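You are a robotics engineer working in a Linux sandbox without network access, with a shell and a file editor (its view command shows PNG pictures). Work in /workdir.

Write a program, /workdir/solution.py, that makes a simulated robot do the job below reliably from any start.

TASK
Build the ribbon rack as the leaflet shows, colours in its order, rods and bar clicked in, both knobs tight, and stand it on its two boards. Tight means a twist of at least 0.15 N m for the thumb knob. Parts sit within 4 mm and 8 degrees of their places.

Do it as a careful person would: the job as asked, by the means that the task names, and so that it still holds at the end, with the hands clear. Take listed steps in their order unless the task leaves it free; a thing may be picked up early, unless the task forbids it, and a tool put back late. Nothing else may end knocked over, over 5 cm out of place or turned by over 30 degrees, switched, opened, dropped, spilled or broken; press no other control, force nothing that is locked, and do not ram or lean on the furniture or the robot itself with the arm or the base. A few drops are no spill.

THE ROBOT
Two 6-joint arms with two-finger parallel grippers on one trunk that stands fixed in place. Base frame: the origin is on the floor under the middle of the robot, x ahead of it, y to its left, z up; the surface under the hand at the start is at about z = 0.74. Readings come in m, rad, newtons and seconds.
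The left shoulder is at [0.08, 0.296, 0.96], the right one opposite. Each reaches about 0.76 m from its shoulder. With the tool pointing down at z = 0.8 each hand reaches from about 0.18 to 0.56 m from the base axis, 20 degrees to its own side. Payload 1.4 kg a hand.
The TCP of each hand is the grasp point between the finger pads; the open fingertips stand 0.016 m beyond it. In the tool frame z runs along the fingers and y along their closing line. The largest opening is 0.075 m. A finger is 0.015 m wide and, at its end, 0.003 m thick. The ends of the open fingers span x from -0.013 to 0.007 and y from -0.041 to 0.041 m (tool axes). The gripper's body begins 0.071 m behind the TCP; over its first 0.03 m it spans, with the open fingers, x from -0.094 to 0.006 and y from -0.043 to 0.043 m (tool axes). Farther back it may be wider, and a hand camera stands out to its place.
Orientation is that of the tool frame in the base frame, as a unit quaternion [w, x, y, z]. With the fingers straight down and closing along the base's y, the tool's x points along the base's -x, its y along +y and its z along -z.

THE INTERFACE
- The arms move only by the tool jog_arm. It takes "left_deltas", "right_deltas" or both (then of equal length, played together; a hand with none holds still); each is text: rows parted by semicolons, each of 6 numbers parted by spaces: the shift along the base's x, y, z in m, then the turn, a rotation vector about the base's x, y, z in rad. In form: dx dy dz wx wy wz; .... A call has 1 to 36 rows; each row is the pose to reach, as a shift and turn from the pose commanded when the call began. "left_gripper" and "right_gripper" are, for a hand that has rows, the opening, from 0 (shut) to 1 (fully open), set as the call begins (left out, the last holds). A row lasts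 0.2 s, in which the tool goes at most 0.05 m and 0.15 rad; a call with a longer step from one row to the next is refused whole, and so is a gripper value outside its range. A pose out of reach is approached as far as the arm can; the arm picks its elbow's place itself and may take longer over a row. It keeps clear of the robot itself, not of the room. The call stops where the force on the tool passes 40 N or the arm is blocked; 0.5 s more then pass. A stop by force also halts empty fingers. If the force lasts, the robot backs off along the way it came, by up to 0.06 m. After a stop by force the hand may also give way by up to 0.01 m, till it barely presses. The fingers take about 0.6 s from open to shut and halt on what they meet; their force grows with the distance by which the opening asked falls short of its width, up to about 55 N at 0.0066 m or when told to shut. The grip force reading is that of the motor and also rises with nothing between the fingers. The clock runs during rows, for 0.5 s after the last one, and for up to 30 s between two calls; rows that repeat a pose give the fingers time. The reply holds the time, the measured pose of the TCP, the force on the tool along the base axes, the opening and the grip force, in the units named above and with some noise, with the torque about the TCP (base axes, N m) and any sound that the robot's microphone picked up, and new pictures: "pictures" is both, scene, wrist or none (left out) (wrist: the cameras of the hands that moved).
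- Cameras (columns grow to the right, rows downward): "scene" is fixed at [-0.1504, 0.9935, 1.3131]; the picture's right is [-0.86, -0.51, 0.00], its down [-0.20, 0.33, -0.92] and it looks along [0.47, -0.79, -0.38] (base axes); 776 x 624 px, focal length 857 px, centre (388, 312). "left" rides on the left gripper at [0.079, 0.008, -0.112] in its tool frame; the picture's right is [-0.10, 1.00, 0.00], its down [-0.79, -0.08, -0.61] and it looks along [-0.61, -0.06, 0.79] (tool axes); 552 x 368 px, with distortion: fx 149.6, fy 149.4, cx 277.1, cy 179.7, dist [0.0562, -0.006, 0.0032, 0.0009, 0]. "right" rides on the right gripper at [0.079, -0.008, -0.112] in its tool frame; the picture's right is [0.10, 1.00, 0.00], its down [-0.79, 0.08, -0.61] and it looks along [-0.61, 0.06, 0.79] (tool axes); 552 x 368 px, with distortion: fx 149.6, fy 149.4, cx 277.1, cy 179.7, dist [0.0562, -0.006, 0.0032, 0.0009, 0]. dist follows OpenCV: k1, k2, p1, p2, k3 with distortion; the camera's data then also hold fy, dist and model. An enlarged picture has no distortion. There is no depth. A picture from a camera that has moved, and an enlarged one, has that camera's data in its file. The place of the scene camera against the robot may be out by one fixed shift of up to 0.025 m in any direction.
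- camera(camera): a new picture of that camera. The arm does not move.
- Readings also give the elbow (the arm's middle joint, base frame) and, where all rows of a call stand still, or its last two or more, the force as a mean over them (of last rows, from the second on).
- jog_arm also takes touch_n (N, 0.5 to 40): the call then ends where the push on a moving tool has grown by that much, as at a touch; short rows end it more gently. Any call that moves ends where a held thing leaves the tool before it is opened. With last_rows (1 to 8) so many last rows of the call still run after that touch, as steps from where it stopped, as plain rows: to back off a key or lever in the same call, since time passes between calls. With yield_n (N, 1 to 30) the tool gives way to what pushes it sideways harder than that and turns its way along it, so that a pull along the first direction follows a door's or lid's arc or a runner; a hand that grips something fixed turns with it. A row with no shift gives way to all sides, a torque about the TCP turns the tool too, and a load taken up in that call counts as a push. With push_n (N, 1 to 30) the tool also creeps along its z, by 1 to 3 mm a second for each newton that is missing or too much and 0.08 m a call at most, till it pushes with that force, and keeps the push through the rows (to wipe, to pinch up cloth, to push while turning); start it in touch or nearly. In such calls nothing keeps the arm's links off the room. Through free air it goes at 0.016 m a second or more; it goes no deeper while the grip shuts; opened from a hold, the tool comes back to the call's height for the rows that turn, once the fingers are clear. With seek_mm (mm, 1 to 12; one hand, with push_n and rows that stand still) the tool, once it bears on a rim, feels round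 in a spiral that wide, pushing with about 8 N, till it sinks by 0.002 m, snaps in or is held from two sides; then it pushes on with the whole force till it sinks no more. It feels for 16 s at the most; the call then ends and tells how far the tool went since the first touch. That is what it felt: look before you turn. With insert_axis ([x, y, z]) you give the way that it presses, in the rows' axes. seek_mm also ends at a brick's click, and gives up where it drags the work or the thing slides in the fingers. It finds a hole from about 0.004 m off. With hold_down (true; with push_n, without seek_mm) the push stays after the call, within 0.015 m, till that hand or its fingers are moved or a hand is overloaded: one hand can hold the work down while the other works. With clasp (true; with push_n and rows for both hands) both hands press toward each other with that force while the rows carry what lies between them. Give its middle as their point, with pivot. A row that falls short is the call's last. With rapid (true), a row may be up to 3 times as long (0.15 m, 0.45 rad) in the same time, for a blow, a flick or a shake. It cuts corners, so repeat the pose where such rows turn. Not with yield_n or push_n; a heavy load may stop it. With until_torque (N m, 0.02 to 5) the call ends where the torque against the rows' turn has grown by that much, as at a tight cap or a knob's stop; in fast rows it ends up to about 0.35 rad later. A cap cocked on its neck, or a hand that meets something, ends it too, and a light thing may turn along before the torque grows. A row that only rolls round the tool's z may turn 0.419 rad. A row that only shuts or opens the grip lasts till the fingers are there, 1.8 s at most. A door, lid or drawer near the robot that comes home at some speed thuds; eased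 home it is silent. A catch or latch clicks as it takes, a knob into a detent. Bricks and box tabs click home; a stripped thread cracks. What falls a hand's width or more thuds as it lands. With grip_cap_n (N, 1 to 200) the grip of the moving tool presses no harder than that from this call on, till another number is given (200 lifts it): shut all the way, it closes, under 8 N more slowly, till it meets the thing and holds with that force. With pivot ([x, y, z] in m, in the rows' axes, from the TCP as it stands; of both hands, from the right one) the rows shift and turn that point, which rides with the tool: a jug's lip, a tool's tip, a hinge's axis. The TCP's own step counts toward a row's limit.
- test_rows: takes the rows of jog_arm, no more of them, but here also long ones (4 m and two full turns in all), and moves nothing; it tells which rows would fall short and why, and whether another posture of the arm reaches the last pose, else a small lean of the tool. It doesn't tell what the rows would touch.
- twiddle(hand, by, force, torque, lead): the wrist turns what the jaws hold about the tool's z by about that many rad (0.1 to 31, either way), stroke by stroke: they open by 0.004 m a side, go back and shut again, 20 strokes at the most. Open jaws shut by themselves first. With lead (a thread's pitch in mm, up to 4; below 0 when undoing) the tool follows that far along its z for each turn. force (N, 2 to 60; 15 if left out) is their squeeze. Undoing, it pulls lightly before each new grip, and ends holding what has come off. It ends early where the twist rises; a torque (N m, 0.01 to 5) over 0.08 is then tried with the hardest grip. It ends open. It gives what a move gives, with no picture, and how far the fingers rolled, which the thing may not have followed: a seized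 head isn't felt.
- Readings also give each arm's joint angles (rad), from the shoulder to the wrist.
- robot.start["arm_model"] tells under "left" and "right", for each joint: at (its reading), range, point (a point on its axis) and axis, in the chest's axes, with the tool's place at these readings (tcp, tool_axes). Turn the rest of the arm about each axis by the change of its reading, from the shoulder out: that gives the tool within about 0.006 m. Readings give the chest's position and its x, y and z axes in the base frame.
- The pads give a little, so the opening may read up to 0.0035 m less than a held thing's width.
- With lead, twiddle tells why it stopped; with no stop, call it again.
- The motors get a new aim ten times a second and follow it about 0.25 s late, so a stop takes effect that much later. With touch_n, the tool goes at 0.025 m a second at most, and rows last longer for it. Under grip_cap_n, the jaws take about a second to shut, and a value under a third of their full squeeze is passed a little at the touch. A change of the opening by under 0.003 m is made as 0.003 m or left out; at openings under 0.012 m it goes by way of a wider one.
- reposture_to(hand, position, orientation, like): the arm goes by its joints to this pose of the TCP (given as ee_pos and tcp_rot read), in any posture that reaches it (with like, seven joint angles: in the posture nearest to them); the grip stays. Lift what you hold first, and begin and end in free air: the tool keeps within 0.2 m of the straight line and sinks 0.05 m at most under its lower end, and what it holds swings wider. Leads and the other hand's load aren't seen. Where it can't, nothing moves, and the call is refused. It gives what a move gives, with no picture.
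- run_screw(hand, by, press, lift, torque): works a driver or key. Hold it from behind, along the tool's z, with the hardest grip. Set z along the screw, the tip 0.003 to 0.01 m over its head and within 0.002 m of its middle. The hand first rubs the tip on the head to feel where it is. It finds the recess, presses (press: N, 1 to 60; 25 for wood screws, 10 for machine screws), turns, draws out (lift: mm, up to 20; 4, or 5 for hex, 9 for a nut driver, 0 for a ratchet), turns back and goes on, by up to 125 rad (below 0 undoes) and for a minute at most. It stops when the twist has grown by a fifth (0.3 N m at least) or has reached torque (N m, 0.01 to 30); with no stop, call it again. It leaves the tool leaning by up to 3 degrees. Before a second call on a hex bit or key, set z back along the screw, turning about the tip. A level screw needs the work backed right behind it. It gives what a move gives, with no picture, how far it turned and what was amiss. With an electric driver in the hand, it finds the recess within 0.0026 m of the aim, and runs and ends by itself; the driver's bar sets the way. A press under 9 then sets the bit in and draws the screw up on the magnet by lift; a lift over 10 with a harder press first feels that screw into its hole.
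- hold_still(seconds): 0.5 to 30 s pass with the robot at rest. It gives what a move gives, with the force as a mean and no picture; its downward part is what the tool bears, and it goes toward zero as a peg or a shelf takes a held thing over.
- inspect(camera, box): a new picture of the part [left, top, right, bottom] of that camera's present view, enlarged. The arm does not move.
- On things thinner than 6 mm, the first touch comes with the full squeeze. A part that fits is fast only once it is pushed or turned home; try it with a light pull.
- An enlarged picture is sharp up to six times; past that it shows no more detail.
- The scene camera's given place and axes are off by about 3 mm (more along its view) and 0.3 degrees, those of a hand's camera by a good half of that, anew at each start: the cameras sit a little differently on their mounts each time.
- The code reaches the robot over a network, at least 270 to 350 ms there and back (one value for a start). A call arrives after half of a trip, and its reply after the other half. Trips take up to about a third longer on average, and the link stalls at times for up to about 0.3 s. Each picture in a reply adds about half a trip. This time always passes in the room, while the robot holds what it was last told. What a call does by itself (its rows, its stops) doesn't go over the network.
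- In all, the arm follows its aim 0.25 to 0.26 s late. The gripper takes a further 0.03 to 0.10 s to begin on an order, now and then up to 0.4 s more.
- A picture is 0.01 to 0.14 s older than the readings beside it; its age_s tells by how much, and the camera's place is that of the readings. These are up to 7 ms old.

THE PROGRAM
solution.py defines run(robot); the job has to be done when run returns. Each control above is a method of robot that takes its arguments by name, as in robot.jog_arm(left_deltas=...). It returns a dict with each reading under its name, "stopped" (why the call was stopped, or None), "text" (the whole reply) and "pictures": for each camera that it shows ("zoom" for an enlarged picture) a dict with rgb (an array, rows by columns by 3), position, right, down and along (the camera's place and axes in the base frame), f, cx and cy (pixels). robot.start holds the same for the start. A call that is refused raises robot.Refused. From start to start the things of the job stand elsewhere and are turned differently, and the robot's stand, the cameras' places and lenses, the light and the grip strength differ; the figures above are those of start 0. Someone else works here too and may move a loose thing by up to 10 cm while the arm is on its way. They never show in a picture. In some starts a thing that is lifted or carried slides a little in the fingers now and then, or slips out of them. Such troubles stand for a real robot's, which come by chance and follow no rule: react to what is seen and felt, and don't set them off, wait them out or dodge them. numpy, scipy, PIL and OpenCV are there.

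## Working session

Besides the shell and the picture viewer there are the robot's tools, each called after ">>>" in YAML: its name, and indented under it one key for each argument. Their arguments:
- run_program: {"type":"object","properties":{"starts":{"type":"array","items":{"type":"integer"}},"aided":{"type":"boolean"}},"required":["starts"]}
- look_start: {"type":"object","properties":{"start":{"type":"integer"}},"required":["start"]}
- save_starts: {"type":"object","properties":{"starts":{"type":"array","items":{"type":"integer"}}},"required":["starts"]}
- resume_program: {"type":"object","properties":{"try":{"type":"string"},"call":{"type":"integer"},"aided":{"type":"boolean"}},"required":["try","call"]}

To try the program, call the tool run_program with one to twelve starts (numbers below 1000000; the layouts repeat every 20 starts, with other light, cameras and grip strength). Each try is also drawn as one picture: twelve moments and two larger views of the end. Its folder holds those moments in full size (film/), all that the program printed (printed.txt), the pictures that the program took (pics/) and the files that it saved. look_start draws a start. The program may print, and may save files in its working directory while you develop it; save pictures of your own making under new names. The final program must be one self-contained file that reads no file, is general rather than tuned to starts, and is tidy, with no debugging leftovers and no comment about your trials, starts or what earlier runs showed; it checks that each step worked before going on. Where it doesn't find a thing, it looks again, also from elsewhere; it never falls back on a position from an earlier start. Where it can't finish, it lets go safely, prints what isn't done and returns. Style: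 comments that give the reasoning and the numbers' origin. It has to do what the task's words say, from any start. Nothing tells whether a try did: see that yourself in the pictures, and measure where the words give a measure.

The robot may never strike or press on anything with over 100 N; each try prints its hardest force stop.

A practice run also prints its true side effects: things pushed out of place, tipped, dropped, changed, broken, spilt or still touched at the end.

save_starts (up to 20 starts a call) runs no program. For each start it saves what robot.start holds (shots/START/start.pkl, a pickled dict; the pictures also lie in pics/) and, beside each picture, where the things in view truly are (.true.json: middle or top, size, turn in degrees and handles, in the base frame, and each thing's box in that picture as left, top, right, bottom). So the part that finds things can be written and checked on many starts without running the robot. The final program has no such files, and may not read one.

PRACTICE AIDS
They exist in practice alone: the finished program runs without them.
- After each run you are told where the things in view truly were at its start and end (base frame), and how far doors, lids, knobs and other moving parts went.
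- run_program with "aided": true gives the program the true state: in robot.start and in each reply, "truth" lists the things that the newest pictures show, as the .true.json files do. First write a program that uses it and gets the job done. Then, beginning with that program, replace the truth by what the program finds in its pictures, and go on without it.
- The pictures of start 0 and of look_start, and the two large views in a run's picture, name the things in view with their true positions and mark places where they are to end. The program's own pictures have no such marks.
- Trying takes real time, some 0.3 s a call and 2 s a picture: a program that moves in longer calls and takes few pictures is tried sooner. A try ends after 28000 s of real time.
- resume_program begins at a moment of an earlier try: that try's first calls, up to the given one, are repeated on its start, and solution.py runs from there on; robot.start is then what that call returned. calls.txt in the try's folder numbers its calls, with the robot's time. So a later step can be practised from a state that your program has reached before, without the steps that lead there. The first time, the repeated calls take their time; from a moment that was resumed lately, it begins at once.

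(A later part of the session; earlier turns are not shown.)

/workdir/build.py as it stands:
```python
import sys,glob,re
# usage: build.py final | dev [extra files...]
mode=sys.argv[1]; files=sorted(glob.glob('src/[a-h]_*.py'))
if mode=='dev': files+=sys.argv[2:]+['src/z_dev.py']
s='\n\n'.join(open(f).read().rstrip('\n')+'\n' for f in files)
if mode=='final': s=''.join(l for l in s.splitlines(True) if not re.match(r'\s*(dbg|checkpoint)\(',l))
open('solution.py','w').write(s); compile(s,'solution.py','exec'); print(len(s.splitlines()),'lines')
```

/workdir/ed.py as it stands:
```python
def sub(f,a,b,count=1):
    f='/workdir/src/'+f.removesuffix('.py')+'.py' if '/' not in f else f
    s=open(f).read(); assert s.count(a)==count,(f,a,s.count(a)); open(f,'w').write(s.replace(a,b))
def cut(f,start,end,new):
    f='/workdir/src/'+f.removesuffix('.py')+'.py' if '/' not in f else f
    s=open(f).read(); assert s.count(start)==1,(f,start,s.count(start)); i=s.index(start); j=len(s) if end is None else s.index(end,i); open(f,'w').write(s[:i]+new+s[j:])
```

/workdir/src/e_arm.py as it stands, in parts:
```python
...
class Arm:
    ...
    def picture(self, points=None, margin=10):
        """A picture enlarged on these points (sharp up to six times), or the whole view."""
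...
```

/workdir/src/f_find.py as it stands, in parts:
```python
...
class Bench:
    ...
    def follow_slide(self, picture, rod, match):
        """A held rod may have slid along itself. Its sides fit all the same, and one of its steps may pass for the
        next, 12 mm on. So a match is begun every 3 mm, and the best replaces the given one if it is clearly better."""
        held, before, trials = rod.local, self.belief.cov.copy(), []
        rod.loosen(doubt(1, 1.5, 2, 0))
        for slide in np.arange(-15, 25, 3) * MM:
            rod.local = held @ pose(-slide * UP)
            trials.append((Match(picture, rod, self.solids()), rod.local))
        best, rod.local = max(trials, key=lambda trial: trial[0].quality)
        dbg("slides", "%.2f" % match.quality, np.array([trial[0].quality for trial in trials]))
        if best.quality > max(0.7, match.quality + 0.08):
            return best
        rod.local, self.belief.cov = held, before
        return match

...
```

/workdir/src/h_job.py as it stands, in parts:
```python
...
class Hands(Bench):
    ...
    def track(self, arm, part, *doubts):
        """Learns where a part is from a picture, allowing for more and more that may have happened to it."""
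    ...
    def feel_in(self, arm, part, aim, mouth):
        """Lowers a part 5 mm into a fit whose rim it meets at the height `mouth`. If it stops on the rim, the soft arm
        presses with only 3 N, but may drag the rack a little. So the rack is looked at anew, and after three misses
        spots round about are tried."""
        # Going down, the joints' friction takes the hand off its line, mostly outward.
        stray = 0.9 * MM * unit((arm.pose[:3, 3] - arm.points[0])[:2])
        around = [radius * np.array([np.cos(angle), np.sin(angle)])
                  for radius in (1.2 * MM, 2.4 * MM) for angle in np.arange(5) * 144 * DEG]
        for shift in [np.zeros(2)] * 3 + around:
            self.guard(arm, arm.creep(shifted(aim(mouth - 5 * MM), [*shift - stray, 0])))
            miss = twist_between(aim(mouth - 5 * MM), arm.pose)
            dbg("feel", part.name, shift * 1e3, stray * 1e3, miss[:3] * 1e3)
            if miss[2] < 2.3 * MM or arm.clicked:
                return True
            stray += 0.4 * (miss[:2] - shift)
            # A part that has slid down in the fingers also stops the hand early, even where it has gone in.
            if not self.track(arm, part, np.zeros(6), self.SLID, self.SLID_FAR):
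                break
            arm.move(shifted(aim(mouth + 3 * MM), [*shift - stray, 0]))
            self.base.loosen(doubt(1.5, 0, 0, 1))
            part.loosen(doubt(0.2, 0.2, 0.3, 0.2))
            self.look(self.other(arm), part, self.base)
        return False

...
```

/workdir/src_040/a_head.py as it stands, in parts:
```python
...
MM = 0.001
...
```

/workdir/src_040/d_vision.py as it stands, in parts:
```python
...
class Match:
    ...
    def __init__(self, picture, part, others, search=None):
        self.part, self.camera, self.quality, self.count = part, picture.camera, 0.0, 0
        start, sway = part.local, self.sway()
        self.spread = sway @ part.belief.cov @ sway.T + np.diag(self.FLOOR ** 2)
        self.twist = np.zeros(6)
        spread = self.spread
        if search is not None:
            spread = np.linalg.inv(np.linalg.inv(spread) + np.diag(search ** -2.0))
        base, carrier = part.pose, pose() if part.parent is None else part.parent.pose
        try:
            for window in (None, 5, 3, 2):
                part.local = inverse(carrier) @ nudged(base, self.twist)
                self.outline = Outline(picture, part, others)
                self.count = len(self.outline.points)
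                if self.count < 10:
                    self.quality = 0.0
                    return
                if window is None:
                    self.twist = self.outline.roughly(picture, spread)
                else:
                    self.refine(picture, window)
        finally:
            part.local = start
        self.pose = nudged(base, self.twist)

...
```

>>> run_program:
  starts: [3,6,115,12,8,10,15,17,19,0,4,13]

```text
start 3: the program ran to its end; ended at 339 s after 153 calls; force stops 0; side effects: none; picture: runs/041_start3/film.png
truly, at the start (base frame, m): rack end board middle [0.451, 0.091, 0.747], turned 31.0 degrees; closing board middle [0.361, -0.098, 0.751], turned -90.0 degrees; ribbon roll middle [0.361, 0.251, 0.753], turned -87.0 degrees; ribbon roll middle [0.52, 0.344, 0.755], turned -87.0 degrees; ribbon roll middle [0.274, 0.33, 0.756], turned -87.0 degrees; ribbon roll middle [0.443, 0.255, 0.757], turned -87.0 degrees; ribbon roll middle [0.356, 0.335, 0.757], turned -87.0 degrees; ribbon roll middle [0.279, 0.246, 0.756], turned -87.0 degrees; ribbon roll middle [0.438, 0.339, 0.755], turned -87.0 degrees; ribbon roll middle [0.524, 0.26, 0.753], turned -87.0 degrees; reel rod middle [0.506, -0.135, 0.81], turned -90.0 degrees; thumb knob middle [0.331, -0.195, 0.751], turned 126.0 degrees; reel rod middle [0.506, -0.19, 0.81], turned -90.0 degrees; thumb knob middle [0.457, -0.189, 0.751], turned -172.0 degrees; guide bar middle [0.507, -0.08, 0.804], turned -90.0 degrees; reel tray middle [0.399, 0.295, 0.745], turned -87.0 degrees
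truly, at the end (base frame, m): rack end board middle [0.317, 0.001, 0.747], turned -90.0 degrees; closing board middle [0.36, -0.098, 0.751], turned -90.0 degrees; ribbon roll middle [0.361, 0.251, 0.753], turned -87.0 degrees; ribbon roll middle [0.52, 0.344, 0.755], turned -87.0 degrees; ribbon roll middle [0.274, 0.33, 0.756], turned -87.0 degrees; ribbon roll middle [0.443, 0.255, 0.757], turned -87.0 degrees; ribbon roll middle [0.356, 0.335, 0.757], turned -87.0 degrees; ribbon roll middle [0.279, 0.246, 0.756], turned -87.0 degrees; ribbon roll middle [0.438, 0.339, 0.755], turned -87.0 degrees; ribbon roll middle [0.524, 0.26, 0.753], turned -87.0 degrees; reel rod middle [0.301, 0.004, 0.807], turned -29.0 degrees; thumb knob middle [0.331, -0.194, 0.751], turned 126.0 degrees; reel rod middle [0.367, 0.004, 0.807], turned -13.0 degrees; thumb knob middle [0.457, -0.189, 0.751], turned -172.0 degrees; guide bar middle [0.249, 0.004, 0.8], turned 16.0 degrees; reel tray middle [0.399, 0.295, 0.745], turned -87.0 degrees
The rack is built and stands on its boards.
calls 153 pics 77 cpu 19

start 6: the program ran to its end; ended at 482 s after 236 calls; force stops 0; side effects: none; picture: runs/041_start6/film.png
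truly, at the start (base frame, m): rack end board middle [0.327, -0.006, 0.747], turned -139.0 degrees; closing board middle [0.288, -0.175, 0.751], turned -90.0 degrees; ribbon roll middle [0.303, 0.181, 0.753], turned -85.0 degrees; ribbon roll middle [0.458, 0.28, 0.755], turned -85.0 degrees; ribbon roll middle [0.213, 0.257, 0.756], turned -85.0 degrees; ribbon roll middle [0.384, 0.189, 0.757], turned -85.0 degrees; ribbon roll middle [0.295, 0.265, 0.757], turned -85.0 degrees; ribbon roll middle [0.221, 0.173, 0.756], turned -85.0 degrees; ribbon roll middle [0.376, 0.272, 0.755], turned -85.0 degrees; ribbon roll middle [0.466, 0.196, 0.753], turned -85.0 degrees; reel rod middle [0.434, -0.212, 0.81], turned -90.0 degrees; thumb knob middle [0.361, -0.25, 0.751], turned 59.0 degrees; reel rod middle [0.434, -0.267, 0.81], turned -90.0 degrees; thumb knob middle [0.256, -0.36, 0.747], turned -178.0 degrees; guide bar middle [0.434, -0.157, 0.804], turned -90.0 degrees; reel tray middle [0.34, 0.227, 0.745], turned -85.0 degrees
truly, at the end (base frame, m): rack end board middle [0.329, 0.001, 0.747], turned -87.0 degrees; closing board middle [0.288, -0.175, 0.751], turned -90.0 degrees; ribbon roll middle [0.303, 0.181, 0.753], turned -85.0 degrees; ribbon roll middle [0.458, 0.28, 0.755], turned -85.0 degrees; ribbon roll middle [0.213, 0.257, 0.756], turned -85.0 degrees; ribbon roll middle [0.384, 0.189, 0.757], turned -85.0 degrees; ribbon roll middle [0.295, 0.265, 0.757], turned -85.0 degrees; ribbon roll middle [0.221, 0.173, 0.756], turned -85.0 degrees; ribbon roll middle [0.376, 0.272, 0.755], turned -85.0 degrees; ribbon roll middle [0.466, 0.196, 0.753], turned -85.0 degrees; reel rod middle [0.313, 0.003, 0.807], turned -27.0 degrees; thumb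 knob middle [0.361, -0.25, 0.751], turned 59.0 degrees; reel rod middle [0.379, 0.007, 0.807], turned 0.0 degrees; thumb knob middle [0.256, -0.36, 0.747], turned -178.0 degrees; guide bar middle [0.261, 0.0, 0.8], turned -12.0 degrees; thumb nut middle [0.457, 0.563, 0.75], turned -90.0 degrees
While clicking the rod into the far hole: the rod did not find its hole.
The rack is built and stands on its boards.
calls 236 pics 120 cpu 31

start 115: the program ran to its end; ended at 355 s after 154 calls; force stops 0; side effects: none; picture: runs/041_start115/film.png
truly, at the start (base frame, m): rack end board middle [0.404, -0.039, 0.747], turned 79.0 degrees; closing board middle [0.348, -0.168, 0.751], turned -88.0 degrees; ribbon roll middle [0.356, 0.223, 0.753], turned -83.0 degrees; ribbon roll middle [0.508, 0.326, 0.755], turned -83.0 degrees; ribbon roll middle [0.264, 0.296, 0.756], turned -83.0 degrees; ribbon roll middle [0.437, 0.233, 0.757], turned -83.0 degrees; ribbon roll middle [0.345, 0.306, 0.757], turned -83.0 degrees; ribbon roll middle [0.274, 0.212, 0.756], turned -83.0 degrees; ribbon roll middle [0.427, 0.316, 0.755], turned -83.0 degrees; ribbon roll middle [0.518, 0.243, 0.753], turned -83.0 degrees; reel rod middle [0.495, -0.199, 0.81], turned -88.0 degrees; thumb knob middle [0.322, -0.24, 0.751], turned -128.0 degrees; reel rod middle [0.497, -0.254, 0.81], turned -88.0 degrees; thumb knob middle [0.358, -0.369, 0.747], turned 111.0 degrees; guide bar middle [0.493, -0.144, 0.804], turned -88.0 degrees; reel tray middle [0.391, 0.269, 0.745], turned -83.0 degrees
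truly, at the end (base frame, m): rack end board middle [0.327, -0.008, 0.747], turned -90.0 degrees; closing board middle [0.348, -0.168, 0.751], turned -88.0 degrees; ribbon roll middle [0.356, 0.223, 0.753], turned -83.0 degrees; ribbon roll middle [0.508, 0.326, 0.755], turned -83.0 degrees; ribbon roll middle [0.264, 0.296, 0.756], turned -83.0 degrees; ribbon roll middle [0.437, 0.233, 0.757], turned -83.0 degrees; ribbon roll middle [0.345, 0.306, 0.757], turned -83.0 degrees; ribbon roll middle [0.274, 0.212, 0.756], turned -83.0 degrees; ribbon roll middle [0.427, 0.316, 0.755], turned -83.0 degrees; ribbon roll middle [0.518, 0.243, 0.753], turned -83.0 degrees; reel rod middle [0.377, -0.005, 0.807], turned -11.0 degrees; thumb knob middle [0.321, -0.24, 0.751], turned -128.0 degrees; reel rod middle [0.311, -0.005, 0.807], turned -43.0 degrees; thumb knob middle [0.358, -0.369, 0.747], turned 111.0 degrees; guide bar middle [0.259, -0.005, 0.8], turned -12.0 degrees; reel tray middle [0.391, 0.269, 0.745], turned -83.0 degrees
The rack is built and stands on its boards.
calls 154 pics 73 cpu 18

start 12: the program ran to its end; ended at 354 s after 156 calls; force stops 0; side effects: none; picture: runs/041_start12/film.png
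truly, at the start (base frame, m): rack end board middle [0.38, -0.046, 0.747], turned 108.0 degrees; closing board middle [0.351, -0.218, 0.751], turned -94.0 degrees; ribbon roll middle [0.344, 0.117, 0.753], turned -92.0 degrees; ribbon roll middle [0.511, 0.194, 0.755], turned -92.0 degrees; ribbon roll middle [0.265, 0.204, 0.756], turned -92.0 degrees; ribbon roll middle [0.426, 0.113, 0.757], turned -92.0 degrees; ribbon roll middle [0.347, 0.201, 0.757], turned -92.0 degrees; ribbon roll middle [0.262, 0.12, 0.756], turned -92.0 degrees; ribbon roll middle [0.429, 0.197, 0.755], turned -92.0 degrees; ribbon roll middle [0.508, 0.11, 0.753], turned -92.0 degrees; reel rod middle [0.495, -0.265, 0.81], turned -94.0 degrees; thumb knob middle [0.543, -0.44, 0.747], turned 160.0 degrees; reel rod middle [0.491, -0.32, 0.81], turned -94.0 degrees; thumb knob middle [0.412, -0.464, 0.747], turned -131.0 degrees; guide bar middle [0.498, -0.21, 0.804], turned -94.0 degrees; reel tray middle [0.387, 0.157, 0.745], turned -92.0 degrees
truly, at the end (base frame, m): rack end board middle [0.322, -0.009, 0.747], turned -91.0 degrees; closing board middle [0.351, -0.218, 0.751], turned -94.0 degrees; ribbon roll middle [0.344, 0.117, 0.753], turned -92.0 degrees; ribbon roll middle [0.511, 0.194, 0.755], turned -92.0 degrees; ribbon roll middle [0.265, 0.204, 0.756], turned -92.0 degrees; ribbon roll middle [0.426, 0.113, 0.757], turned -92.0 degrees; ribbon roll middle [0.347, 0.201, 0.757], turned -92.0 degrees; ribbon roll middle [0.262, 0.12, 0.756], turned -92.0 degrees; ribbon roll middle [0.429, 0.197, 0.755], turned -92.0 degrees; ribbon roll middle [0.508, 0.11, 0.753], turned -92.0 degrees; reel rod middle [0.306, -0.006, 0.807], turned -19.0 degrees; thumb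 knob middle [0.543, -0.44, 0.747], turned 160.0 degrees; reel rod middle [0.372, -0.007, 0.807], turned -4.0 degrees; thumb knob middle [0.412, -0.464, 0.747], turned -131.0 degrees; guide bar middle [0.254, -0.005, 0.8], turned 11.0 degrees; rod tray middle [0.383, -0.258, 0.749], turned -94.0 degrees
The rack is built and stands on its boards.
calls 156 pics 81 cpu 21

start 8: the program ran to its end; ended at 300 s after 131 calls; force stops 0; side effects: none; picture: runs/041_start8/film.png
truly, at the start (base frame, m): rack end board middle [0.405, 0.016, 0.747], turned -105.0 degrees; closing board middle [0.38, -0.126, 0.751], turned -99.0 degrees; ribbon roll middle [0.351, 0.193, 0.753], turned -94.0 degrees; ribbon roll middle [0.521, 0.264, 0.755], turned -94.0 degrees; ribbon roll middle [0.276, 0.283, 0.756], turned -94.0 degrees; ribbon roll middle [0.433, 0.186, 0.757], turned -94.0 degrees; ribbon roll middle [0.358, 0.276, 0.757], turned -94.0 degrees; ribbon roll middle [0.269, 0.199, 0.756], turned -94.0 degrees; ribbon roll middle [0.439, 0.27, 0.755], turned -94.0 degrees; ribbon roll middle [0.515, 0.18, 0.753], turned -94.0 degrees; reel rod middle [0.518, -0.186, 0.81], turned -99.0 degrees; thumb knob middle [0.406, -0.242, 0.751], turned 146.0 degrees; reel rod middle [0.509, -0.241, 0.81], turned -99.0 degrees; thumb knob middle [0.281, -0.351, 0.747], turned -138.0 degrees; guide bar middle [0.527, -0.132, 0.804], turned -99.0 degrees; reel tray middle [0.395, 0.231, 0.745], turned -94.0 degrees
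truly, at the end (base frame, m): rack end board middle [0.321, -0.012, 0.747], turned -91.0 degrees; closing board middle [0.38, -0.126, 0.751], turned -99.0 degrees; ribbon roll middle [0.351, 0.193, 0.753], turned -94.0 degrees; ribbon roll middle [0.521, 0.264, 0.755], turned -94.0 degrees; ribbon roll middle [0.276, 0.283, 0.756], turned -94.0 degrees; ribbon roll middle [0.433, 0.186, 0.757], turned -94.0 degrees; ribbon roll middle [0.358, 0.276, 0.757], turned -94.0 degrees; ribbon roll middle [0.269, 0.199, 0.756], turned -94.0 degrees; ribbon roll middle [0.439, 0.27, 0.755], turned -94.0 degrees; ribbon roll middle [0.515, 0.18, 0.753], turned -94.0 degrees; reel rod middle [0.371, -0.01, 0.807], turned -25.0 degrees; thumb knob middle [0.406, -0.242, 0.751], turned 146.0 degrees; reel rod middle [0.305, -0.009, 0.807], turned -39.0 degrees; thumb knob middle [0.281, -0.351, 0.747], turned -138.0 degrees; guide bar middle [0.253, -0.007, 0.8], turned -10.0 degrees; reel tray middle [0.395, 0.231, 0.745], turned -94.0 degrees
The rack is built and stands on its boards.
calls 131 pics 66 cpu 16

start 10: the program ran to its end; ended at 307 s after 138 calls; force stops 0; side effects: none; picture: runs/041_start10/film.png
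truly, at the start (base frame, m): rack end board middle [0.296, -0.036, 0.747], turned -49.0 degrees; closing board middle [0.308, -0.187, 0.751], turned -90.0 degrees; ribbon roll middle [0.314, 0.119, 0.753], turned -87.0 degrees; ribbon roll middle [0.474, 0.21, 0.755], turned -87.0 degrees; ribbon roll middle [0.228, 0.199, 0.756], turned -87.0 degrees; ribbon roll middle [0.396, 0.123, 0.757], turned -87.0 degrees; ribbon roll middle [0.31, 0.203, 0.757], turned -87.0 degrees; ribbon roll middle [0.232, 0.115, 0.756], turned -87.0 degrees; ribbon roll middle [0.392, 0.207, 0.755], turned -87.0 degrees; ribbon roll middle [0.478, 0.126, 0.753], turned -87.0 degrees; reel rod middle [0.454, -0.225, 0.81], turned -90.0 degrees; thumb knob middle [0.238, -0.28, 0.751], turned -61.0 degrees; reel rod middle [0.454, -0.28, 0.81], turned -90.0 degrees; thumb knob middle [0.36, -0.405, 0.747], turned -65.0 degrees; guide bar middle [0.454, -0.17, 0.804], turned -90.0 degrees; reel tray middle [0.353, 0.163, 0.745], turned -87.0 degrees
truly, at the end (base frame, m): rack end board middle [0.318, -0.01, 0.747], turned -89.0 degrees; closing board middle [0.308, -0.187, 0.751], turned -90.0 degrees; ribbon roll middle [0.314, 0.119, 0.753], turned -87.0 degrees; ribbon roll middle [0.474, 0.21, 0.755], turned -87.0 degrees; ribbon roll middle [0.228, 0.199, 0.756], turned -87.0 degrees; ribbon roll middle [0.396, 0.123, 0.757], turned -87.0 degrees; ribbon roll middle [0.31, 0.203, 0.757], turned -87.0 degrees; ribbon roll middle [0.232, 0.115, 0.756], turned -87.0 degrees; ribbon roll middle [0.392, 0.207, 0.755], turned -87.0 degrees; ribbon roll middle [0.478, 0.126, 0.753], turned -87.0 degrees; reel rod middle [0.302, -0.007, 0.807], turned -29.0 degrees; thumb knob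 middle [0.237, -0.28, 0.751], turned -61.0 degrees; reel rod middle [0.368, -0.006, 0.807], turned 0.0 degrees; thumb knob middle [0.36, -0.405, 0.747], turned -65.0 degrees; guide bar middle [0.25, -0.007, 0.8], turned -14.0 degrees; thumb nut middle [0.457, 0.513, 0.75], turned -90.0 degrees
The rack is built and stands on its boards.
calls 138 pics 69 cpu 18

start 15: the program ran to its end; ended at 379 s after 170 calls; force stops 0; side effects: none; picture: runs/041_start15/film.png
truly, at the start (base frame, m): rack end board middle [0.404, -0.039, 0.747], turned 79.0 degrees; closing board middle [0.348, -0.168, 0.751], turned -88.0 degrees; ribbon roll middle [0.356, 0.222, 0.753], turned -83.0 degrees; ribbon roll middle [0.508, 0.326, 0.755], turned -83.0 degrees; ribbon roll middle [0.264, 0.296, 0.756], turned -83.0 degrees; ribbon roll middle [0.437, 0.233, 0.757], turned -83.0 degrees; ribbon roll middle [0.345, 0.306, 0.757], turned -83.0 degrees; ribbon roll middle [0.274, 0.212, 0.756], turned -83.0 degrees; ribbon roll middle [0.427, 0.316, 0.755], turned -83.0 degrees; ribbon roll middle [0.518, 0.243, 0.753], turned -83.0 degrees; reel rod middle [0.495, -0.199, 0.81], turned -88.0 degrees; thumb knob middle [0.321, -0.24, 0.751], turned -129.0 degrees; reel rod middle [0.497, -0.254, 0.81], turned -88.0 degrees; thumb knob middle [0.358, -0.369, 0.747], turned 111.0 degrees; guide bar middle [0.493, -0.144, 0.804], turned -88.0 degrees; reel tray middle [0.391, 0.269, 0.745], turned -83.0 degrees
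truly, at the end (base frame, m): rack end board middle [0.325, -0.008, 0.747], turned -88.0 degrees; closing board middle [0.348, -0.168, 0.751], turned -88.0 degrees; ribbon roll middle [0.356, 0.222, 0.753], turned -83.0 degrees; ribbon roll middle [0.508, 0.326, 0.755], turned -83.0 degrees; ribbon roll middle [0.264, 0.296, 0.756], turned -83.0 degrees; ribbon roll middle [0.437, 0.233, 0.757], turned -83.0 degrees; ribbon roll middle [0.345, 0.306, 0.757], turned -83.0 degrees; ribbon roll middle [0.274, 0.212, 0.756], turned -83.0 degrees; ribbon roll middle [0.427, 0.316, 0.755], turned -83.0 degrees; ribbon roll middle [0.518, 0.243, 0.753], turned -83.0 degrees; reel rod middle [0.374, -0.003, 0.807], turned -11.0 degrees; thumb knob middle [0.321, -0.24, 0.751], turned -129.0 degrees; reel rod middle [0.308, -0.005, 0.807], turned -41.0 degrees; thumb knob middle [0.358, -0.369, 0.747], turned 111.0 degrees; guide bar middle [0.256, -0.007, 0.8], turned -12.0 degrees; reel tray middle [0.391, 0.269, 0.745], turned -83.0 degrees
The rack is built and stands on its boards.
calls 170 pics 83 cpu 23

start 17: the program ran to its end; ended at 316 s after 145 calls; force stops 0; side effects: none; picture: runs/041_start17/film.png
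truly, at the start (base frame, m): rack end board middle [0.42, 0.005, 0.747], turned -1.0 degrees; closing board middle [0.361, -0.218, 0.751], turned -90.0 degrees; ribbon roll middle [0.361, 0.175, 0.753], turned -87.0 degrees; ribbon roll middle [0.52, 0.267, 0.755], turned -87.0 degrees; ribbon roll middle [0.275, 0.255, 0.756], turned -87.0 degrees; ribbon roll middle [0.442, 0.18, 0.757], turned -87.0 degrees; ribbon roll middle [0.356, 0.259, 0.757], turned -87.0 degrees; ribbon roll middle [0.279, 0.171, 0.756], turned -87.0 degrees; ribbon roll middle [0.438, 0.263, 0.755], turned -87.0 degrees; ribbon roll middle [0.524, 0.184, 0.753], turned -87.0 degrees; reel rod middle [0.507, -0.255, 0.81], turned -90.0 degrees; thumb knob middle [0.489, -0.392, 0.747], turned -138.0 degrees; reel rod middle [0.507, -0.31, 0.81], turned -90.0 degrees; thumb knob middle [0.314, -0.276, 0.751], turned -29.0 degrees; guide bar middle [0.507, -0.2, 0.804], turned -90.0 degrees; rod tray middle [0.395, -0.255, 0.749], turned -90.0 degrees
truly, at the end (base frame, m): rack end board middle [0.31, -0.007, 0.747], turned -85.0 degrees; closing board middle [0.361, -0.218, 0.751], turned -90.0 degrees; ribbon roll middle [0.361, 0.175, 0.753], turned -87.0 degrees; ribbon roll middle [0.52, 0.267, 0.755], turned -87.0 degrees; ribbon roll middle [0.275, 0.255, 0.756], turned -87.0 degrees; ribbon roll middle [0.442, 0.18, 0.757], turned -87.0 degrees; ribbon roll middle [0.356, 0.259, 0.757], turned -87.0 degrees; ribbon roll middle [0.279, 0.171, 0.756], turned -87.0 degrees; ribbon roll middle [0.438, 0.263, 0.755], turned -87.0 degrees; ribbon roll middle [0.524, 0.184, 0.753], turned -87.0 degrees; reel rod middle [0.294, -0.005, 0.807], turned -12.0 degrees; thumb knob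 middle [0.489, -0.392, 0.747], turned -138.0 degrees; reel rod middle [0.359, 0.0, 0.807], turned 1.0 degrees; thumb knob middle [0.314, -0.276, 0.751], turned -29.0 degrees; guide bar middle [0.242, -0.009, 0.8], turned 5.0 degrees; rod tray middle [0.395, -0.255, 0.749], turned -90.0 degrees
The rack is built and stands on its boards.
calls 145 pics 75 cpu 17

start 19: the program ran to its end; ended at 305 s after 139 calls; force stops 0; side effects: none; picture: runs/041_start19/film.png
truly, at the start (base frame, m): rack end board middle [0.391, -0.009, 0.747], turned 35.0 degrees; closing board middle [0.312, -0.179, 0.751], turned -93.0 degrees; ribbon roll middle [0.306, 0.17, 0.753], turned -91.0 degrees; ribbon roll middle [0.472, 0.25, 0.755], turned -91.0 degrees; ribbon roll middle [0.226, 0.256, 0.756], turned -91.0 degrees; ribbon roll middle [0.388, 0.168, 0.757], turned -91.0 degrees; ribbon roll middle [0.308, 0.254, 0.757], turned -91.0 degrees; ribbon roll middle [0.224, 0.172, 0.756], turned -91.0 degrees; ribbon roll middle [0.39, 0.252, 0.755], turned -91.0 degrees; ribbon roll middle [0.47, 0.166, 0.753], turned -91.0 degrees; reel rod middle [0.456, -0.224, 0.81], turned -93.0 degrees; thumb knob middle [0.237, -0.412, 0.747], turned -69.0 degrees; reel rod middle [0.453, -0.279, 0.81], turned -93.0 degrees; thumb knob middle [0.316, -0.369, 0.747], turned 11.0 degrees; guide bar middle [0.459, -0.169, 0.804], turned -93.0 degrees; reel tray middle [0.348, 0.211, 0.745], turned -91.0 degrees
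truly, at the end (base frame, m): rack end board middle [0.312, -0.018, 0.747], turned -90.0 degrees; closing board middle [0.312, -0.179, 0.751], turned -93.0 degrees; ribbon roll middle [0.306, 0.17, 0.753], turned -91.0 degrees; ribbon roll middle [0.472, 0.25, 0.755], turned -91.0 degrees; ribbon roll middle [0.226, 0.256, 0.756], turned -91.0 degrees; ribbon roll middle [0.388, 0.168, 0.757], turned -91.0 degrees; ribbon roll middle [0.308, 0.254, 0.757], turned -91.0 degrees; ribbon roll middle [0.224, 0.172, 0.756], turned -91.0 degrees; ribbon roll middle [0.39, 0.252, 0.755], turned -91.0 degrees; ribbon roll middle [0.47, 0.166, 0.753], turned -91.0 degrees; reel rod middle [0.296, -0.015, 0.807], turned -18.0 degrees; thumb knob middle [0.237, -0.412, 0.747], turned -69.0 degrees; reel rod middle [0.362, -0.015, 0.807], turned -3.0 degrees; thumb knob middle [0.316, -0.369, 0.747], turned 11.0 degrees; guide bar middle [0.244, -0.015, 0.8], turned -2.0 degrees; thumb nut middle [0.457, 0.513, 0.75], turned -90.0 degrees
The rack is built and stands on its boards.
calls 139 pics 72 cpu 17

start 0: the program ran to its end; ended at 356 s after 154 calls; force stops 0; side effects: none; picture: runs/041_start0/film.png
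truly, at the start (base frame, m): rack end board middle [0.434, 0.014, 0.747], turned 135.0 degrees; closing board middle [0.386, -0.151, 0.751], turned -89.0 degrees; ribbon roll middle [0.354, 0.196, 0.753], turned -91.0 degrees; ribbon roll middle [0.519, 0.277, 0.755], turned -91.0 degrees; ribbon roll middle [0.273, 0.282, 0.756], turned -91.0 degrees; ribbon roll middle [0.436, 0.195, 0.757], turned -91.0 degrees; ribbon roll middle [0.355, 0.28, 0.757], turned -91.0 degrees; ribbon roll middle [0.272, 0.198, 0.756], turned -91.0 degrees; ribbon roll middle [0.437, 0.279, 0.755], turned -91.0 degrees; ribbon roll middle [0.518, 0.193, 0.753], turned -91.0 degrees; reel rod middle [0.533, -0.186, 0.81], turned -89.0 degrees; thumb knob middle [0.399, -0.26, 0.751], turned 70.0 degrees; reel rod middle [0.534, -0.241, 0.81], turned -89.0 degrees; thumb knob middle [0.471, -0.236, 0.751], turned 37.0 degrees; guide bar middle [0.532, -0.131, 0.804], turned -89.0 degrees; reel tray middle [0.396, 0.237, 0.745], turned -91.0 degrees
truly, at the end (base frame, m): rack end board middle [0.322, -0.008, 0.747], turned -88.0 degrees; closing board middle [0.386, -0.151, 0.751], turned -89.0 degrees; ribbon roll middle [0.354, 0.196, 0.753], turned -91.0 degrees; ribbon roll middle [0.519, 0.277, 0.755], turned -91.0 degrees; ribbon roll middle [0.273, 0.282, 0.756], turned -91.0 degrees; ribbon roll middle [0.436, 0.195, 0.757], turned -91.0 degrees; ribbon roll middle [0.355, 0.28, 0.757], turned -91.0 degrees; ribbon roll middle [0.272, 0.198, 0.756], turned -91.0 degrees; ribbon roll middle [0.437, 0.279, 0.755], turned -91.0 degrees; ribbon roll middle [0.518, 0.193, 0.753], turned -91.0 degrees; reel rod middle [0.306, -0.005, 0.807], turned -26.0 degrees; thumb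 knob middle [0.399, -0.26, 0.751], turned 70.0 degrees; reel rod middle [0.372, -0.003, 0.807], turned 4.0 degrees; thumb knob middle [0.471, -0.237, 0.751], turned 37.0 degrees; guide bar middle [0.254, -0.007, 0.8], turned 5.0 degrees; reel tray middle [0.396, 0.237, 0.745], turned -91.0 degrees
The rack is built and stands on its boards.
calls 154 pics 74 cpu 16

start 4: the program ran to its end; ended at 449 s after 223 calls; force stops 0; side effects: none; picture: runs/041_start4/film.png
truly, at the start (base frame, m): rack end board middle [0.466, 0.024, 0.747], turned -104.0 degrees; closing board middle [0.364, -0.123, 0.751], turned -96.0 degrees; ribbon roll middle [0.346, 0.18, 0.753], turned -87.0 degrees; ribbon roll middle [0.505, 0.273, 0.755], turned -87.0 degrees; ribbon roll middle [0.26, 0.259, 0.756], turned -87.0 degrees; ribbon roll middle [0.428, 0.184, 0.757], turned -87.0 degrees; ribbon roll middle [0.342, 0.264, 0.757], turned -87.0 degrees; ribbon roll middle [0.264, 0.175, 0.756], turned -87.0 degrees; ribbon roll middle [0.423, 0.268, 0.755], turned -87.0 degrees; ribbon roll middle [0.51, 0.189, 0.753], turned -87.0 degrees; reel rod middle [0.506, -0.175, 0.81], turned -96.0 degrees; thumb knob middle [0.358, -0.264, 0.747], turned 175.0 degrees; reel rod middle [0.5, -0.229, 0.81], turned -96.0 degrees; thumb knob middle [0.551, -0.317, 0.747], turned -179.0 degrees; guide bar middle [0.511, -0.12, 0.804], turned -96.0 degrees; reel tray middle [0.385, 0.224, 0.745], turned -87.0 degrees
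truly, at the end (base frame, m): rack end board middle [0.309, -0.013, 0.747], turned -86.0 degrees; closing board middle [0.364, -0.123, 0.751], turned -96.0 degrees; ribbon roll middle [0.346, 0.18, 0.753], turned -87.0 degrees; ribbon roll middle [0.505, 0.273, 0.755], turned -87.0 degrees; ribbon roll middle [0.26, 0.259, 0.756], turned -87.0 degrees; ribbon roll middle [0.428, 0.184, 0.757], turned -87.0 degrees; ribbon roll middle [0.342, 0.264, 0.757], turned -87.0 degrees; ribbon roll middle [0.264, 0.175, 0.756], turned -87.0 degrees; ribbon roll middle [0.423, 0.268, 0.755], turned -87.0 degrees; ribbon roll middle [0.51, 0.189, 0.753], turned -87.0 degrees; reel rod middle [0.293, -0.011, 0.807], turned -16.0 degrees; thumb knob middle [0.358, -0.264, 0.747], turned 175.0 degrees; reel rod middle [0.358, -0.006, 0.807], turned -12.0 degrees; thumb knob middle [0.551, -0.317, 0.747], turned -179.0 degrees; guide bar middle [0.241, -0.014, 0.8], turned 0.0 degrees; reel tray middle [0.385, 0.224, 0.745], turned -87.0 degrees
While clicking the guide bar into the bar hole: the guide bar did not click in.
While clicking the rod into the far hole: the rod did not find its hole.
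The rack is built and stands on its boards.
calls 223 pics 116 cpu 30

start 13: the program ran to its end; ended at 340 s after 151 calls; force stops 0; side effects: none; picture: runs/041_start13/film.png
truly, at the start (base frame, m): rack end board middle [0.484, -0.035, 0.747], turned 158.0 degrees; closing board middle [0.333, -0.197, 0.751], turned -89.0 degrees; ribbon roll middle [0.348, 0.137, 0.753], turned -92.0 degrees; ribbon roll middle [0.515, 0.214, 0.755], turned -92.0 degrees; ribbon roll middle [0.269, 0.225, 0.756], turned -92.0 degrees; ribbon roll middle [0.429, 0.134, 0.757], turned -92.0 degrees; ribbon roll middle [0.351, 0.221, 0.757], turned -92.0 degrees; ribbon roll middle [0.266, 0.141, 0.756], turned -92.0 degrees; ribbon roll middle [0.433, 0.218, 0.755], turned -92.0 degrees; ribbon roll middle [0.511, 0.13, 0.753], turned -92.0 degrees; reel rod middle [0.48, -0.232, 0.81], turned -89.0 degrees; thumb knob middle [0.533, -0.364, 0.747], turned -107.0 degrees; reel rod middle [0.481, -0.287, 0.81], turned -89.0 degrees; thumb knob middle [0.436, -0.414, 0.747], turned 35.0 degrees; guide bar middle [0.479, -0.177, 0.804], turned -89.0 degrees; rod tray middle [0.368, -0.234, 0.749], turned -89.0 degrees
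truly, at the end (base frame, m): rack end board middle [0.321, -0.01, 0.747], turned -91.0 degrees; closing board middle [0.333, -0.197, 0.751], turned -89.0 degrees; ribbon roll middle [0.348, 0.137, 0.753], turned -92.0 degrees; ribbon roll middle [0.515, 0.214, 0.755], turned -92.0 degrees; ribbon roll middle [0.269, 0.225, 0.756], turned -92.0 degrees; ribbon roll middle [0.429, 0.134, 0.757], turned -92.0 degrees; ribbon roll middle [0.351, 0.221, 0.757], turned -92.0 degrees; ribbon roll middle [0.266, 0.141, 0.756], turned -92.0 degrees; ribbon roll middle [0.433, 0.218, 0.755], turned -92.0 degrees; ribbon roll middle [0.511, 0.13, 0.753], turned -92.0 degrees; reel rod middle [0.305, -0.007, 0.807], turned -30.0 degrees; thumb knob middle [0.533, -0.364, 0.747], turned -107.0 degrees; reel rod middle [0.371, -0.008, 0.807], turned 0.0 degrees; thumb knob middle [0.436, -0.414, 0.747], turned 35.0 degrees; guide bar middle [0.253, -0.005, 0.8], turned -15.0 degrees; rod tray middle [0.368, -0.234, 0.749], turned -89.0 degrees
The rack is built and stands on its boards.
calls 151 pics 78 cpu 18
```

```bash
cd /workdir && for s in 6 4; do echo "=== $s"; grep "INJECT\|MISHAP\|] feel\|] slides\|] proud\|=====\|snap\|match rod\|match guide" runs/041_start$s/trace.txt | awk '/] slides/{ buf=""; print; next} / match /{ if (buf=="") buf=$0; next} {if (buf!="") print buf; buf=""; print}' | sed -E "s/ +/ /g" | cut -c1-125 | awk -v s=$s '/far_hole/{f=1} /bar_hole/{if (s==4) g=1} /middle_hole/{g=0} f||g' | head -$((s==4?50:30)); done
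```

```text
=== 6
[124] ===== clicking_the_rod_into_the_far_hole t 262 cpu 14
[126] match rod q 0.90 n 191 s 1.2 mm [ 0.2 -1.1 -0.1] deg [-0.2 0.2 0. ] f 521
[141] INJECT b rod 13.000000000000002
[142] feel rod [0. 0.] [0.65 0.62] [ 3.54 4.95 15.42]
[143] slides 0.38 [0.35 0.36 0.39 0.38 0.42 0.75 0.62 0.88 0.95 0.91 0.93 0.99 0.95 0.64]
[145] match rod q 0.99 n 81 s 3.3 mm [-0.7 0.2 1.9] deg [2.4 0.1 0. ] f 763
[146] feel rod [0. 0.] [2.07 2.6 ] [-0.13 -0.82 4.8 ]
[147] slides 0.80 [0.66 0.63 0.62 0.84 0.85 0.83 0.82 0.83 0.51 0.5 0.4 0.47 0.43 0.51]
[149] match rod q 0.98 n 89 s 1.9 mm [0.9 0.2 0.8] deg [ 0.5 -0. 0. ] f 754
[150] feel rod [0. 0.] [2.02 2.27] [-0.33 -0.59 5.41]
[151] slides 0.74 [0.58 0.6 0.62 0.76 0.82 0.82 0.85 0.83 0.47 0.44 0.4 0.51 0.43 0.43]
[153] match rod q 0.85 n 96 s 2.2 mm [-0.7 0.1 1.3] deg [1.2 0.1 0. ] f 754
[154] feel rod [1.2 0. ] [1.89 2.03] [ 0.61 -0.16 5.26]
[155] match rod q 0.91 n 117 s 0.5 mm [ 0.1 0.2 -0.1] deg [-0.1 -0. 0.1] f 391
[158] feel rod [-0.97 0.71] [1.65 1.96] [-0.03 -0.35 5.59]
[159] match rod q 0.89 n 118 s 0.7 mm [-0. 0. -0.1] deg [-0.3 -0. 0. ] f 391
[162] feel rod [ 0.37 -1.14] [2.03 1.54] [-0.69 -0.66 5.79]
[163] slides 0.79 [0.63 0.65 0.59 0.75 0.87 0.86 0.87 0.86 0.55 0.57 0.48 0.4 0.52 0.45]
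[165] match rod q 0.98 n 83 s 1.2 mm [-0.6 0.5 0. ] deg [0.2 0. 0. ] f 750
[166] feel rod [0.37 1.14] [1.6 1.73] [-0.12 -0.05 5.79]
[167] slides 0.82 [0.49 0.61 0.63 0.76 0.88 0.84 0.84 0.93 0.52 0.57 0.39 0.45 0.48 0.46]
[169] match rod q 0.92 n 87 s 1.4 mm [-0.6 -0.2 0.7] deg [0.6 0. 0. ] f 750
[170] feel rod [-0.97 -0.71] [1.4 1.26] [-1.38 -0.53 5.55]
[171] slides 0.84 [0.5 0.6 0.65 0.83 0.84 0.84 0.84 0.83 0.53 0.55 0.46 0.46 0.52 0.5 ]
[173] match rod q 0.91 n 92 s 2.2 mm [ 1.3 -0.3 0.5] deg [ 0.2 0. -0. ] f 750
[174] feel rod [2.4 0. ] [1.24 1.33] [ 2.22 -0.07 6.44]
[175] match rod q 0.89 n 117 s 0.6 mm [-0.1 -0.1 -0.1] deg [-0.1 -0.1 0.1] f 391
[178] feel rod [-1.94 1.41] [1.17 1.3 ] [0.32 0.93 6.17]
[179] slides 0.84 [0.5 0.55 0.58 0.89 0.89 0.86 0.86 0.86 0.54 0.55 0.46 0.44 0.5 0.41]
[181] match rod q 0.83 n 93 s 1.0 mm [ 0.3 -0.1 0.5] deg [0.2 0. 0. ] f 750
=== 4
[46] ===== clicking_the_guide_bar_into_the_bar_hole t 62 cpu 5
[49] match rod q 0.90 n 206 s 1.5 mm [0.7 7. 5.7] deg [ 0.3 -0.7 -0.5] f 683
[65] INJECT b guide bar 13.000000000000002
[66] feel guide bar [0. 0.] [0.5 0.75] [-0.42 -0.09 6.8 ]
[67] slides 0.59 [0.5 0.47 0.61 0.52 0.75 0.74 0.75 0.78 0.85 0.84 0.84 0.83 0.81 0.89]
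[69] match guide bar q 0.68 n 77 s 2.8 mm [ 1.4 1.2 -2. ] deg [ 0.1 -0.6 -0. ] f 777
[70] feel guide bar [0. 0.] [0.33 0.72] [-0.62 -0.25 0.66]
[71] proud -0.7211886635103415
[77] MISHAP the guide bar did not click in
[78] slides 0.51 [0.89 0.88 0.91 0.88 0.45 0.41 0.5 0.51 0.53 0.47 0.56 0.57 0.52 0.53]
[80] match guide bar q 0.93 n 110 s 0.9 mm [ 0.1 0.6 -0.7] deg [-0.4 0.1 -0. ] f 467
[90] feel guide bar [0. 0.] [0.51 0.74] [ 0.09 -1.03 2.02]
[91] proud 0.8993856393983979
[93] ~ jog_ r 9r [ -9.6 -16.9 -9.4] 4.2° -> [244.2 -35. 814. ] F [-0. -0. 18.] w 9.8 t185 heard: snap
[98] match guide bar q 0.65 n 175 s 0.8 mm [-0.1 -0. 0. ] deg [-0.2 0.1 0. ] f 642
[127] ===== clicking_the_rod_into_the_far_hole t 263 cpu 15
[129] match rod q 0.96 n 192 s 0.5 mm [ 0.5 0.4 -0.1] deg [0. 0. 0.] f 527
[145] INJECT b rod 13.000000000000002
[146] feel rod [0. 0.] [0.66 0.61] [1.7 2.07 7.07]
[147] slides 0.45 [0.37 0.35 0.35 0.46 0.33 0.65 0.68 0.69 0.94 0.89 0.95 0.99 0.95 0.74]
[149] match rod q 0.89 n 94 s 3.2 mm [ 0.3 -0.3 2. ] deg [2.1 0.3 0. ] f 763
[150] feel rod [0. 0.] [1.34 1.44] [-0.2 -1.23 4.87]
[151] match rod q 0.86 n 111 s 0.7 mm [-0. 0.1 0.2] deg [-0. -0. 0.] f 401
[154] feel rod [0. 0.] [1.26 0.94] [ 0.47 -0.51 5.94]
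[155] match rod q 0.87 n 108 s 0.8 mm [-0.1 -0. -0.1] deg [-0.1 -0.1 0. ] f 399
[158] feel rod [1.2 0. ] [1.45 0.74] [ 0.38 -0.46 5.9 ]
[159] slides 0.79 [0.44 0.64 0.65 0.79 0.8 0.8 0.84 0.85 0.55 0.61 0.55 0.54 0.55 0.56]
[161] match rod q 0.89 n 100 s 2.1 mm [-1.2 0.8 -0.1] deg [0.3 0. 0. ] f 756
[162] feel rod [-0.97 0.71] [1.13 0.56] [-0.19 0.99 5.74]
[163] slides 0.91 [0.5 0.59 0.63 0.92 0.92 0.91 0.91 0.99 0.67 0.6 0.46 0.49 0.56 0.48]
[165] match rod q 0.86 n 96 s 3.2 mm [-0.1 -0.5 2.1] deg [1.7 0.3 0. ] f 763
[166] feel rod [ 0.37 -1.14] [1.44 0.67] [ 0.52 -0.17 5.59]
[167] match rod q 0.85 n 112 s 0.4 mm [-0. 0.1 0. ] deg [ 0. -0. 0.] f 401
[170] feel rod [0.37 1.14] [1.5 1.06] [0.85 0.75 5.91]
[171] slides 0.81 [0.49 0.59 0.62 0.85 0.87 0.92 0.94 0.9 0.49 0.58 0.61 0.43 0.59 0.53]
[173] match rod q 0.87 n 100 s 2.5 mm [-0.6 0.4 1. ] deg [1.6 0.2 0.1] f 763
[174] feel rod [-0.97 -0.71] [1.69 0.91] [-1.91 -0.36 5.94]
[175] match rod q 0.86 n 114 s 0.3 mm [ 0. 0.1 -0. ] deg [-0.1 0. -0. ] f 401
[178] feel rod [2.4 0. ] [1.31 1.05] [0.94 0.38 6.15]
[179] slides 0.85 [0.44 0.59 0.57 0.92 0.95 0.95 0.95 0.94 0.61 0.62 0.46 0.66 0.6 0.54]
[181] match rod q 0.89 n 95 s 1.6 mm [-0.4 0.3 0.3] deg [1. 0.1 0. ] f 756
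[182] feel rod [-1.94 1.41] [0.73 1.2 ] [-0.31 0.36 5.76]
[183] slides 0.81 [0.67 0.67 0.55 0.81 0.81 0.89 0.89 0.89 0.56 0.59 0.45 0.53 0.51 0.55]
[185] match rod q 0.92 n 97 s 2.1 mm [ 0.1 -0.3 1.1] deg [1.3 0.2 0. ] f 763
[186] feel rod [ 0.74 -2.28] [1.38 0.78] [-0.04 -1.07 5.82]
[187] match rod q 0.86 n 113 s 1.0 mm [-0. -0.1 0.1] deg [-0.3 -0. 0. ] f 402
[190] feel rod [0.74 2.28] [1.07 1.26] [1.59 1.12 5.95]
[191] match rod q 0.85 n 111 s 0.4 mm [-0. 0.1 -0. ] deg [ 0.1 -0. -0. ] f 401
[194] feel rod [-1.94 -1.41] [1.41 0.8 ] [-0.18 -0.88 5.66]
[195] slides 0.77 [0.48 0.63 0.57 0.86 0.83 0.82 0.83 0.83 0.58 0.58 0.4 0.64 0.67 0.47]
```

```bash
cd /workdir && cp -r src src_041 && cat > w/e2.py <<'EOF'
import sys; sys.path.insert(0,'/workdir')
from ed import *
sub('h_job','''            stray += 0.4 * (miss[:2] - shift)
            # A part that has slid down in the fingers also stops the hand early, even where it has gone in.
            if not self.track(arm, part, np.zeros(6), self.SLID, self.SLID_FAR):
                break
''','''            # A part that has slid down in the fingers also stops the hand early. It has to be lined up afresh.
            held = part.position
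            if not self.track(arm, part, np.zeros(6), self.SLID_FAR) or np.linalg.norm(part.position - held) > 4 * MM:
                break
            stray += 0.4 * (miss[:2] - shift)
''')
sub('d_vision','''        self.part, self.camera, self.quality, self.count = part, picture.camera, 0.0, 0
''','''        self.part, self.camera, self.quality, self.surprise, self.count = part, picture.camera, 0.0, 0.0, 0
''')
sub('f_find','key=lambda trial: trial[0].quality)','key=lambda trial: trial[0].quality - 0.03 * trial[0].surprise)')
EOF
python w/e2.py && python build.py dev && awk 'length>120' src/[a-h]_*.py; cp w/o0.txt w/p0.txt; cp w/o1.txt w/p1.txt; (OMP_NUM_THREADS=1 python w/ts.py 0 2 > w/o0.txt & OMP_NUM_THREADS=1 python w/ts.py 1 2 > w/o1.txt; wait); python - <<'EOF'
import re,numpy as np
for p in 'po':
    L=open(f'/workdir/w/{p}0.txt').readlines()+open(f'/workdir/w/{p}1.txt').readlines()
    N=[l for l in L if 'start6 ' not in l]
    e=[(a,float(b)) for l in N for a,b in re.findall(r'(ok|NO) *([\d.]+)',l.split('|')[1])]
    ok=np.array([b for a,b in e if a=='ok'])
    print(p,len(e),'NO',sum(a=='NO' for a,b in e),'>3',(ok>3).sum(),'>6',(ok>6).sum(),'median',np.median(ok),'max dz',max(abs(float(re.search(r'dz *(-?[\d.]+)',l).group(1))) for l in N))
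    print([l.split('|')[0][11:] for l in L if 'start6 ' in l])
EOF
```

```text
2148 lines
p 220 NO 4 >3 17 >6 3 median 1.0 max dz 1.4
['53 guide 1 q0.50 dz-13.8 ', '55 guide 1 q0.61 dz-13.8 ', '63 guide 1 q0.61 dz-10.3 ', '54 guide 1 q0.59 dz-14.1 ', '57 guide 1 q0.60 dz-12.3 ', '66 guide 1 q0.62 dz-12.1 ']
o 220 NO 2 >3 11 >6 3 median 0.6 max dz 1.4
['53 guide 1 q0.50 dz-13.9 ', '55 guide 1 q0.61 dz-13.8 ', '63 guide 1 q0.61 dz-11.1 ', '54 guide 1 q0.59 dz-14.1 ', '57 guide 1 q0.60 dz-11.3 ', '66 guide 1 q0.62 dz-11.7 ']
```

```bash
cd /workdir && python build.py final && cp -r src src_042 && cp solution.py w/final_042.py && grep -n "dbg\|checkpoint\|INJECT\|open(\|truth" solution.py; diff w/final_039.py solution.py
```

```text
2030 lines
113,117d112
< def swing(start, end):
<     """Shortest rotation that takes one direction to another."""
<     return turn(unit(np.cross(start, end)) * angle_between(start, end))
< 
< 
633c628
<         self.part, self.camera, self.quality, self.count = part, picture.camera, 0.0, 0
---
>         self.part, self.camera, self.quality, self.surprise, self.count = part, picture.camera, 0.0, 0.0, 0
780a776
>         self.clicked = False        # whether a click has been heard since a part was last brought to its seat
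876a873
>         self.clicked |= "snap" in reply["text"]
882c879
<         """Plays commanded poses, one to a row. The reply's text is that of all the calls this takes."""
---
>         """Plays commanded poses, one to a row, in as many calls as that takes."""
885d881
<         text = ""
892d887
<             text += reply["text"]
895c890
<         return {**reply, "text": text}
---
>         return reply
1076a1072,1073
>         if part.kind == "rod" and part.parent is picture.camera.parent and (match.quality < 0.85 or match.surprise > 3):
>             match = self.follow_slide(picture, part, match)
1081a1079,1092
>     def follow_slide(self, picture, rod, match):
>         """A held rod may have slid along itself. Its sides fit all the same, and one of its steps may pass for the
>         next, 12 mm on. So a match is begun every 3 mm, and the best replaces the given one if it is clearly better."""
>         held, before, trials = rod.local, self.belief.cov.copy(), []
>         rod.loosen(doubt(1, 1.5, 2, 0))
>         for slide in np.arange(-15, 25, 3) * MM:
>             rod.local = held @ pose(-slide * UP)
>             trials.append((Match(picture, rod, self.solids()), rod.local))
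>         best, rod.local = max(trials, key=lambda trial: trial[0].quality - 0.03 * trial[0].surprise)
>         if best.quality > max(0.7, match.quality + 0.08):
>             return best
>         rod.local, self.belief.cov = held, before
>         return match
> 
1682a1694
>         arm.clicked = False
1713c1725,1726
<             self.look(arm, part, *landmarks)
---
>             if not self.look(arm, part, *landmarks)[0]:
>                 self.check_hold(arm, part)
1722,1723c1735,1737
<         for shift in [np.zeros(2)] * 3 + [radius * np.array([np.cos(angle), np.sin(angle)])
<                                           for radius in (1.2 * MM, 2.4 * MM) for angle in np.arange(5) * 144 * DEG]:
---
>         around = [radius * np.array([np.cos(angle), np.sin(angle)])
>                   for radius in (1.2 * MM, 2.4 * MM) for angle in np.arange(5) * 144 * DEG]
>         for shift in [np.zeros(2)] * 3 + around:
1726c1740
<             if miss[2] < 2.3 * MM:
---
>             if miss[2] < 2.3 * MM or arm.clicked:
1727a1742,1745
>             # A part that has slid down in the fingers also stops the hand early. It has to be lined up afresh.
>             held = part.position
>             if not self.track(arm, part, np.zeros(6), self.SLID_FAR) or np.linalg.norm(part.position - held) > 4 * MM:
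>                 break
1798c1816,1819
<         if not any("snap" in arm.press(newtons)["text"] for newtons in (14, 20, 26, 32)):
---
>         for newtons in (14, 20, 26, 32):
>             if not arm.clicked:
>                 arm.press(newtons)
>         if not arm.clicked:
1987c2008
<         for self.attempt in range(8):
---
>         for self.attempt in range(12):
```

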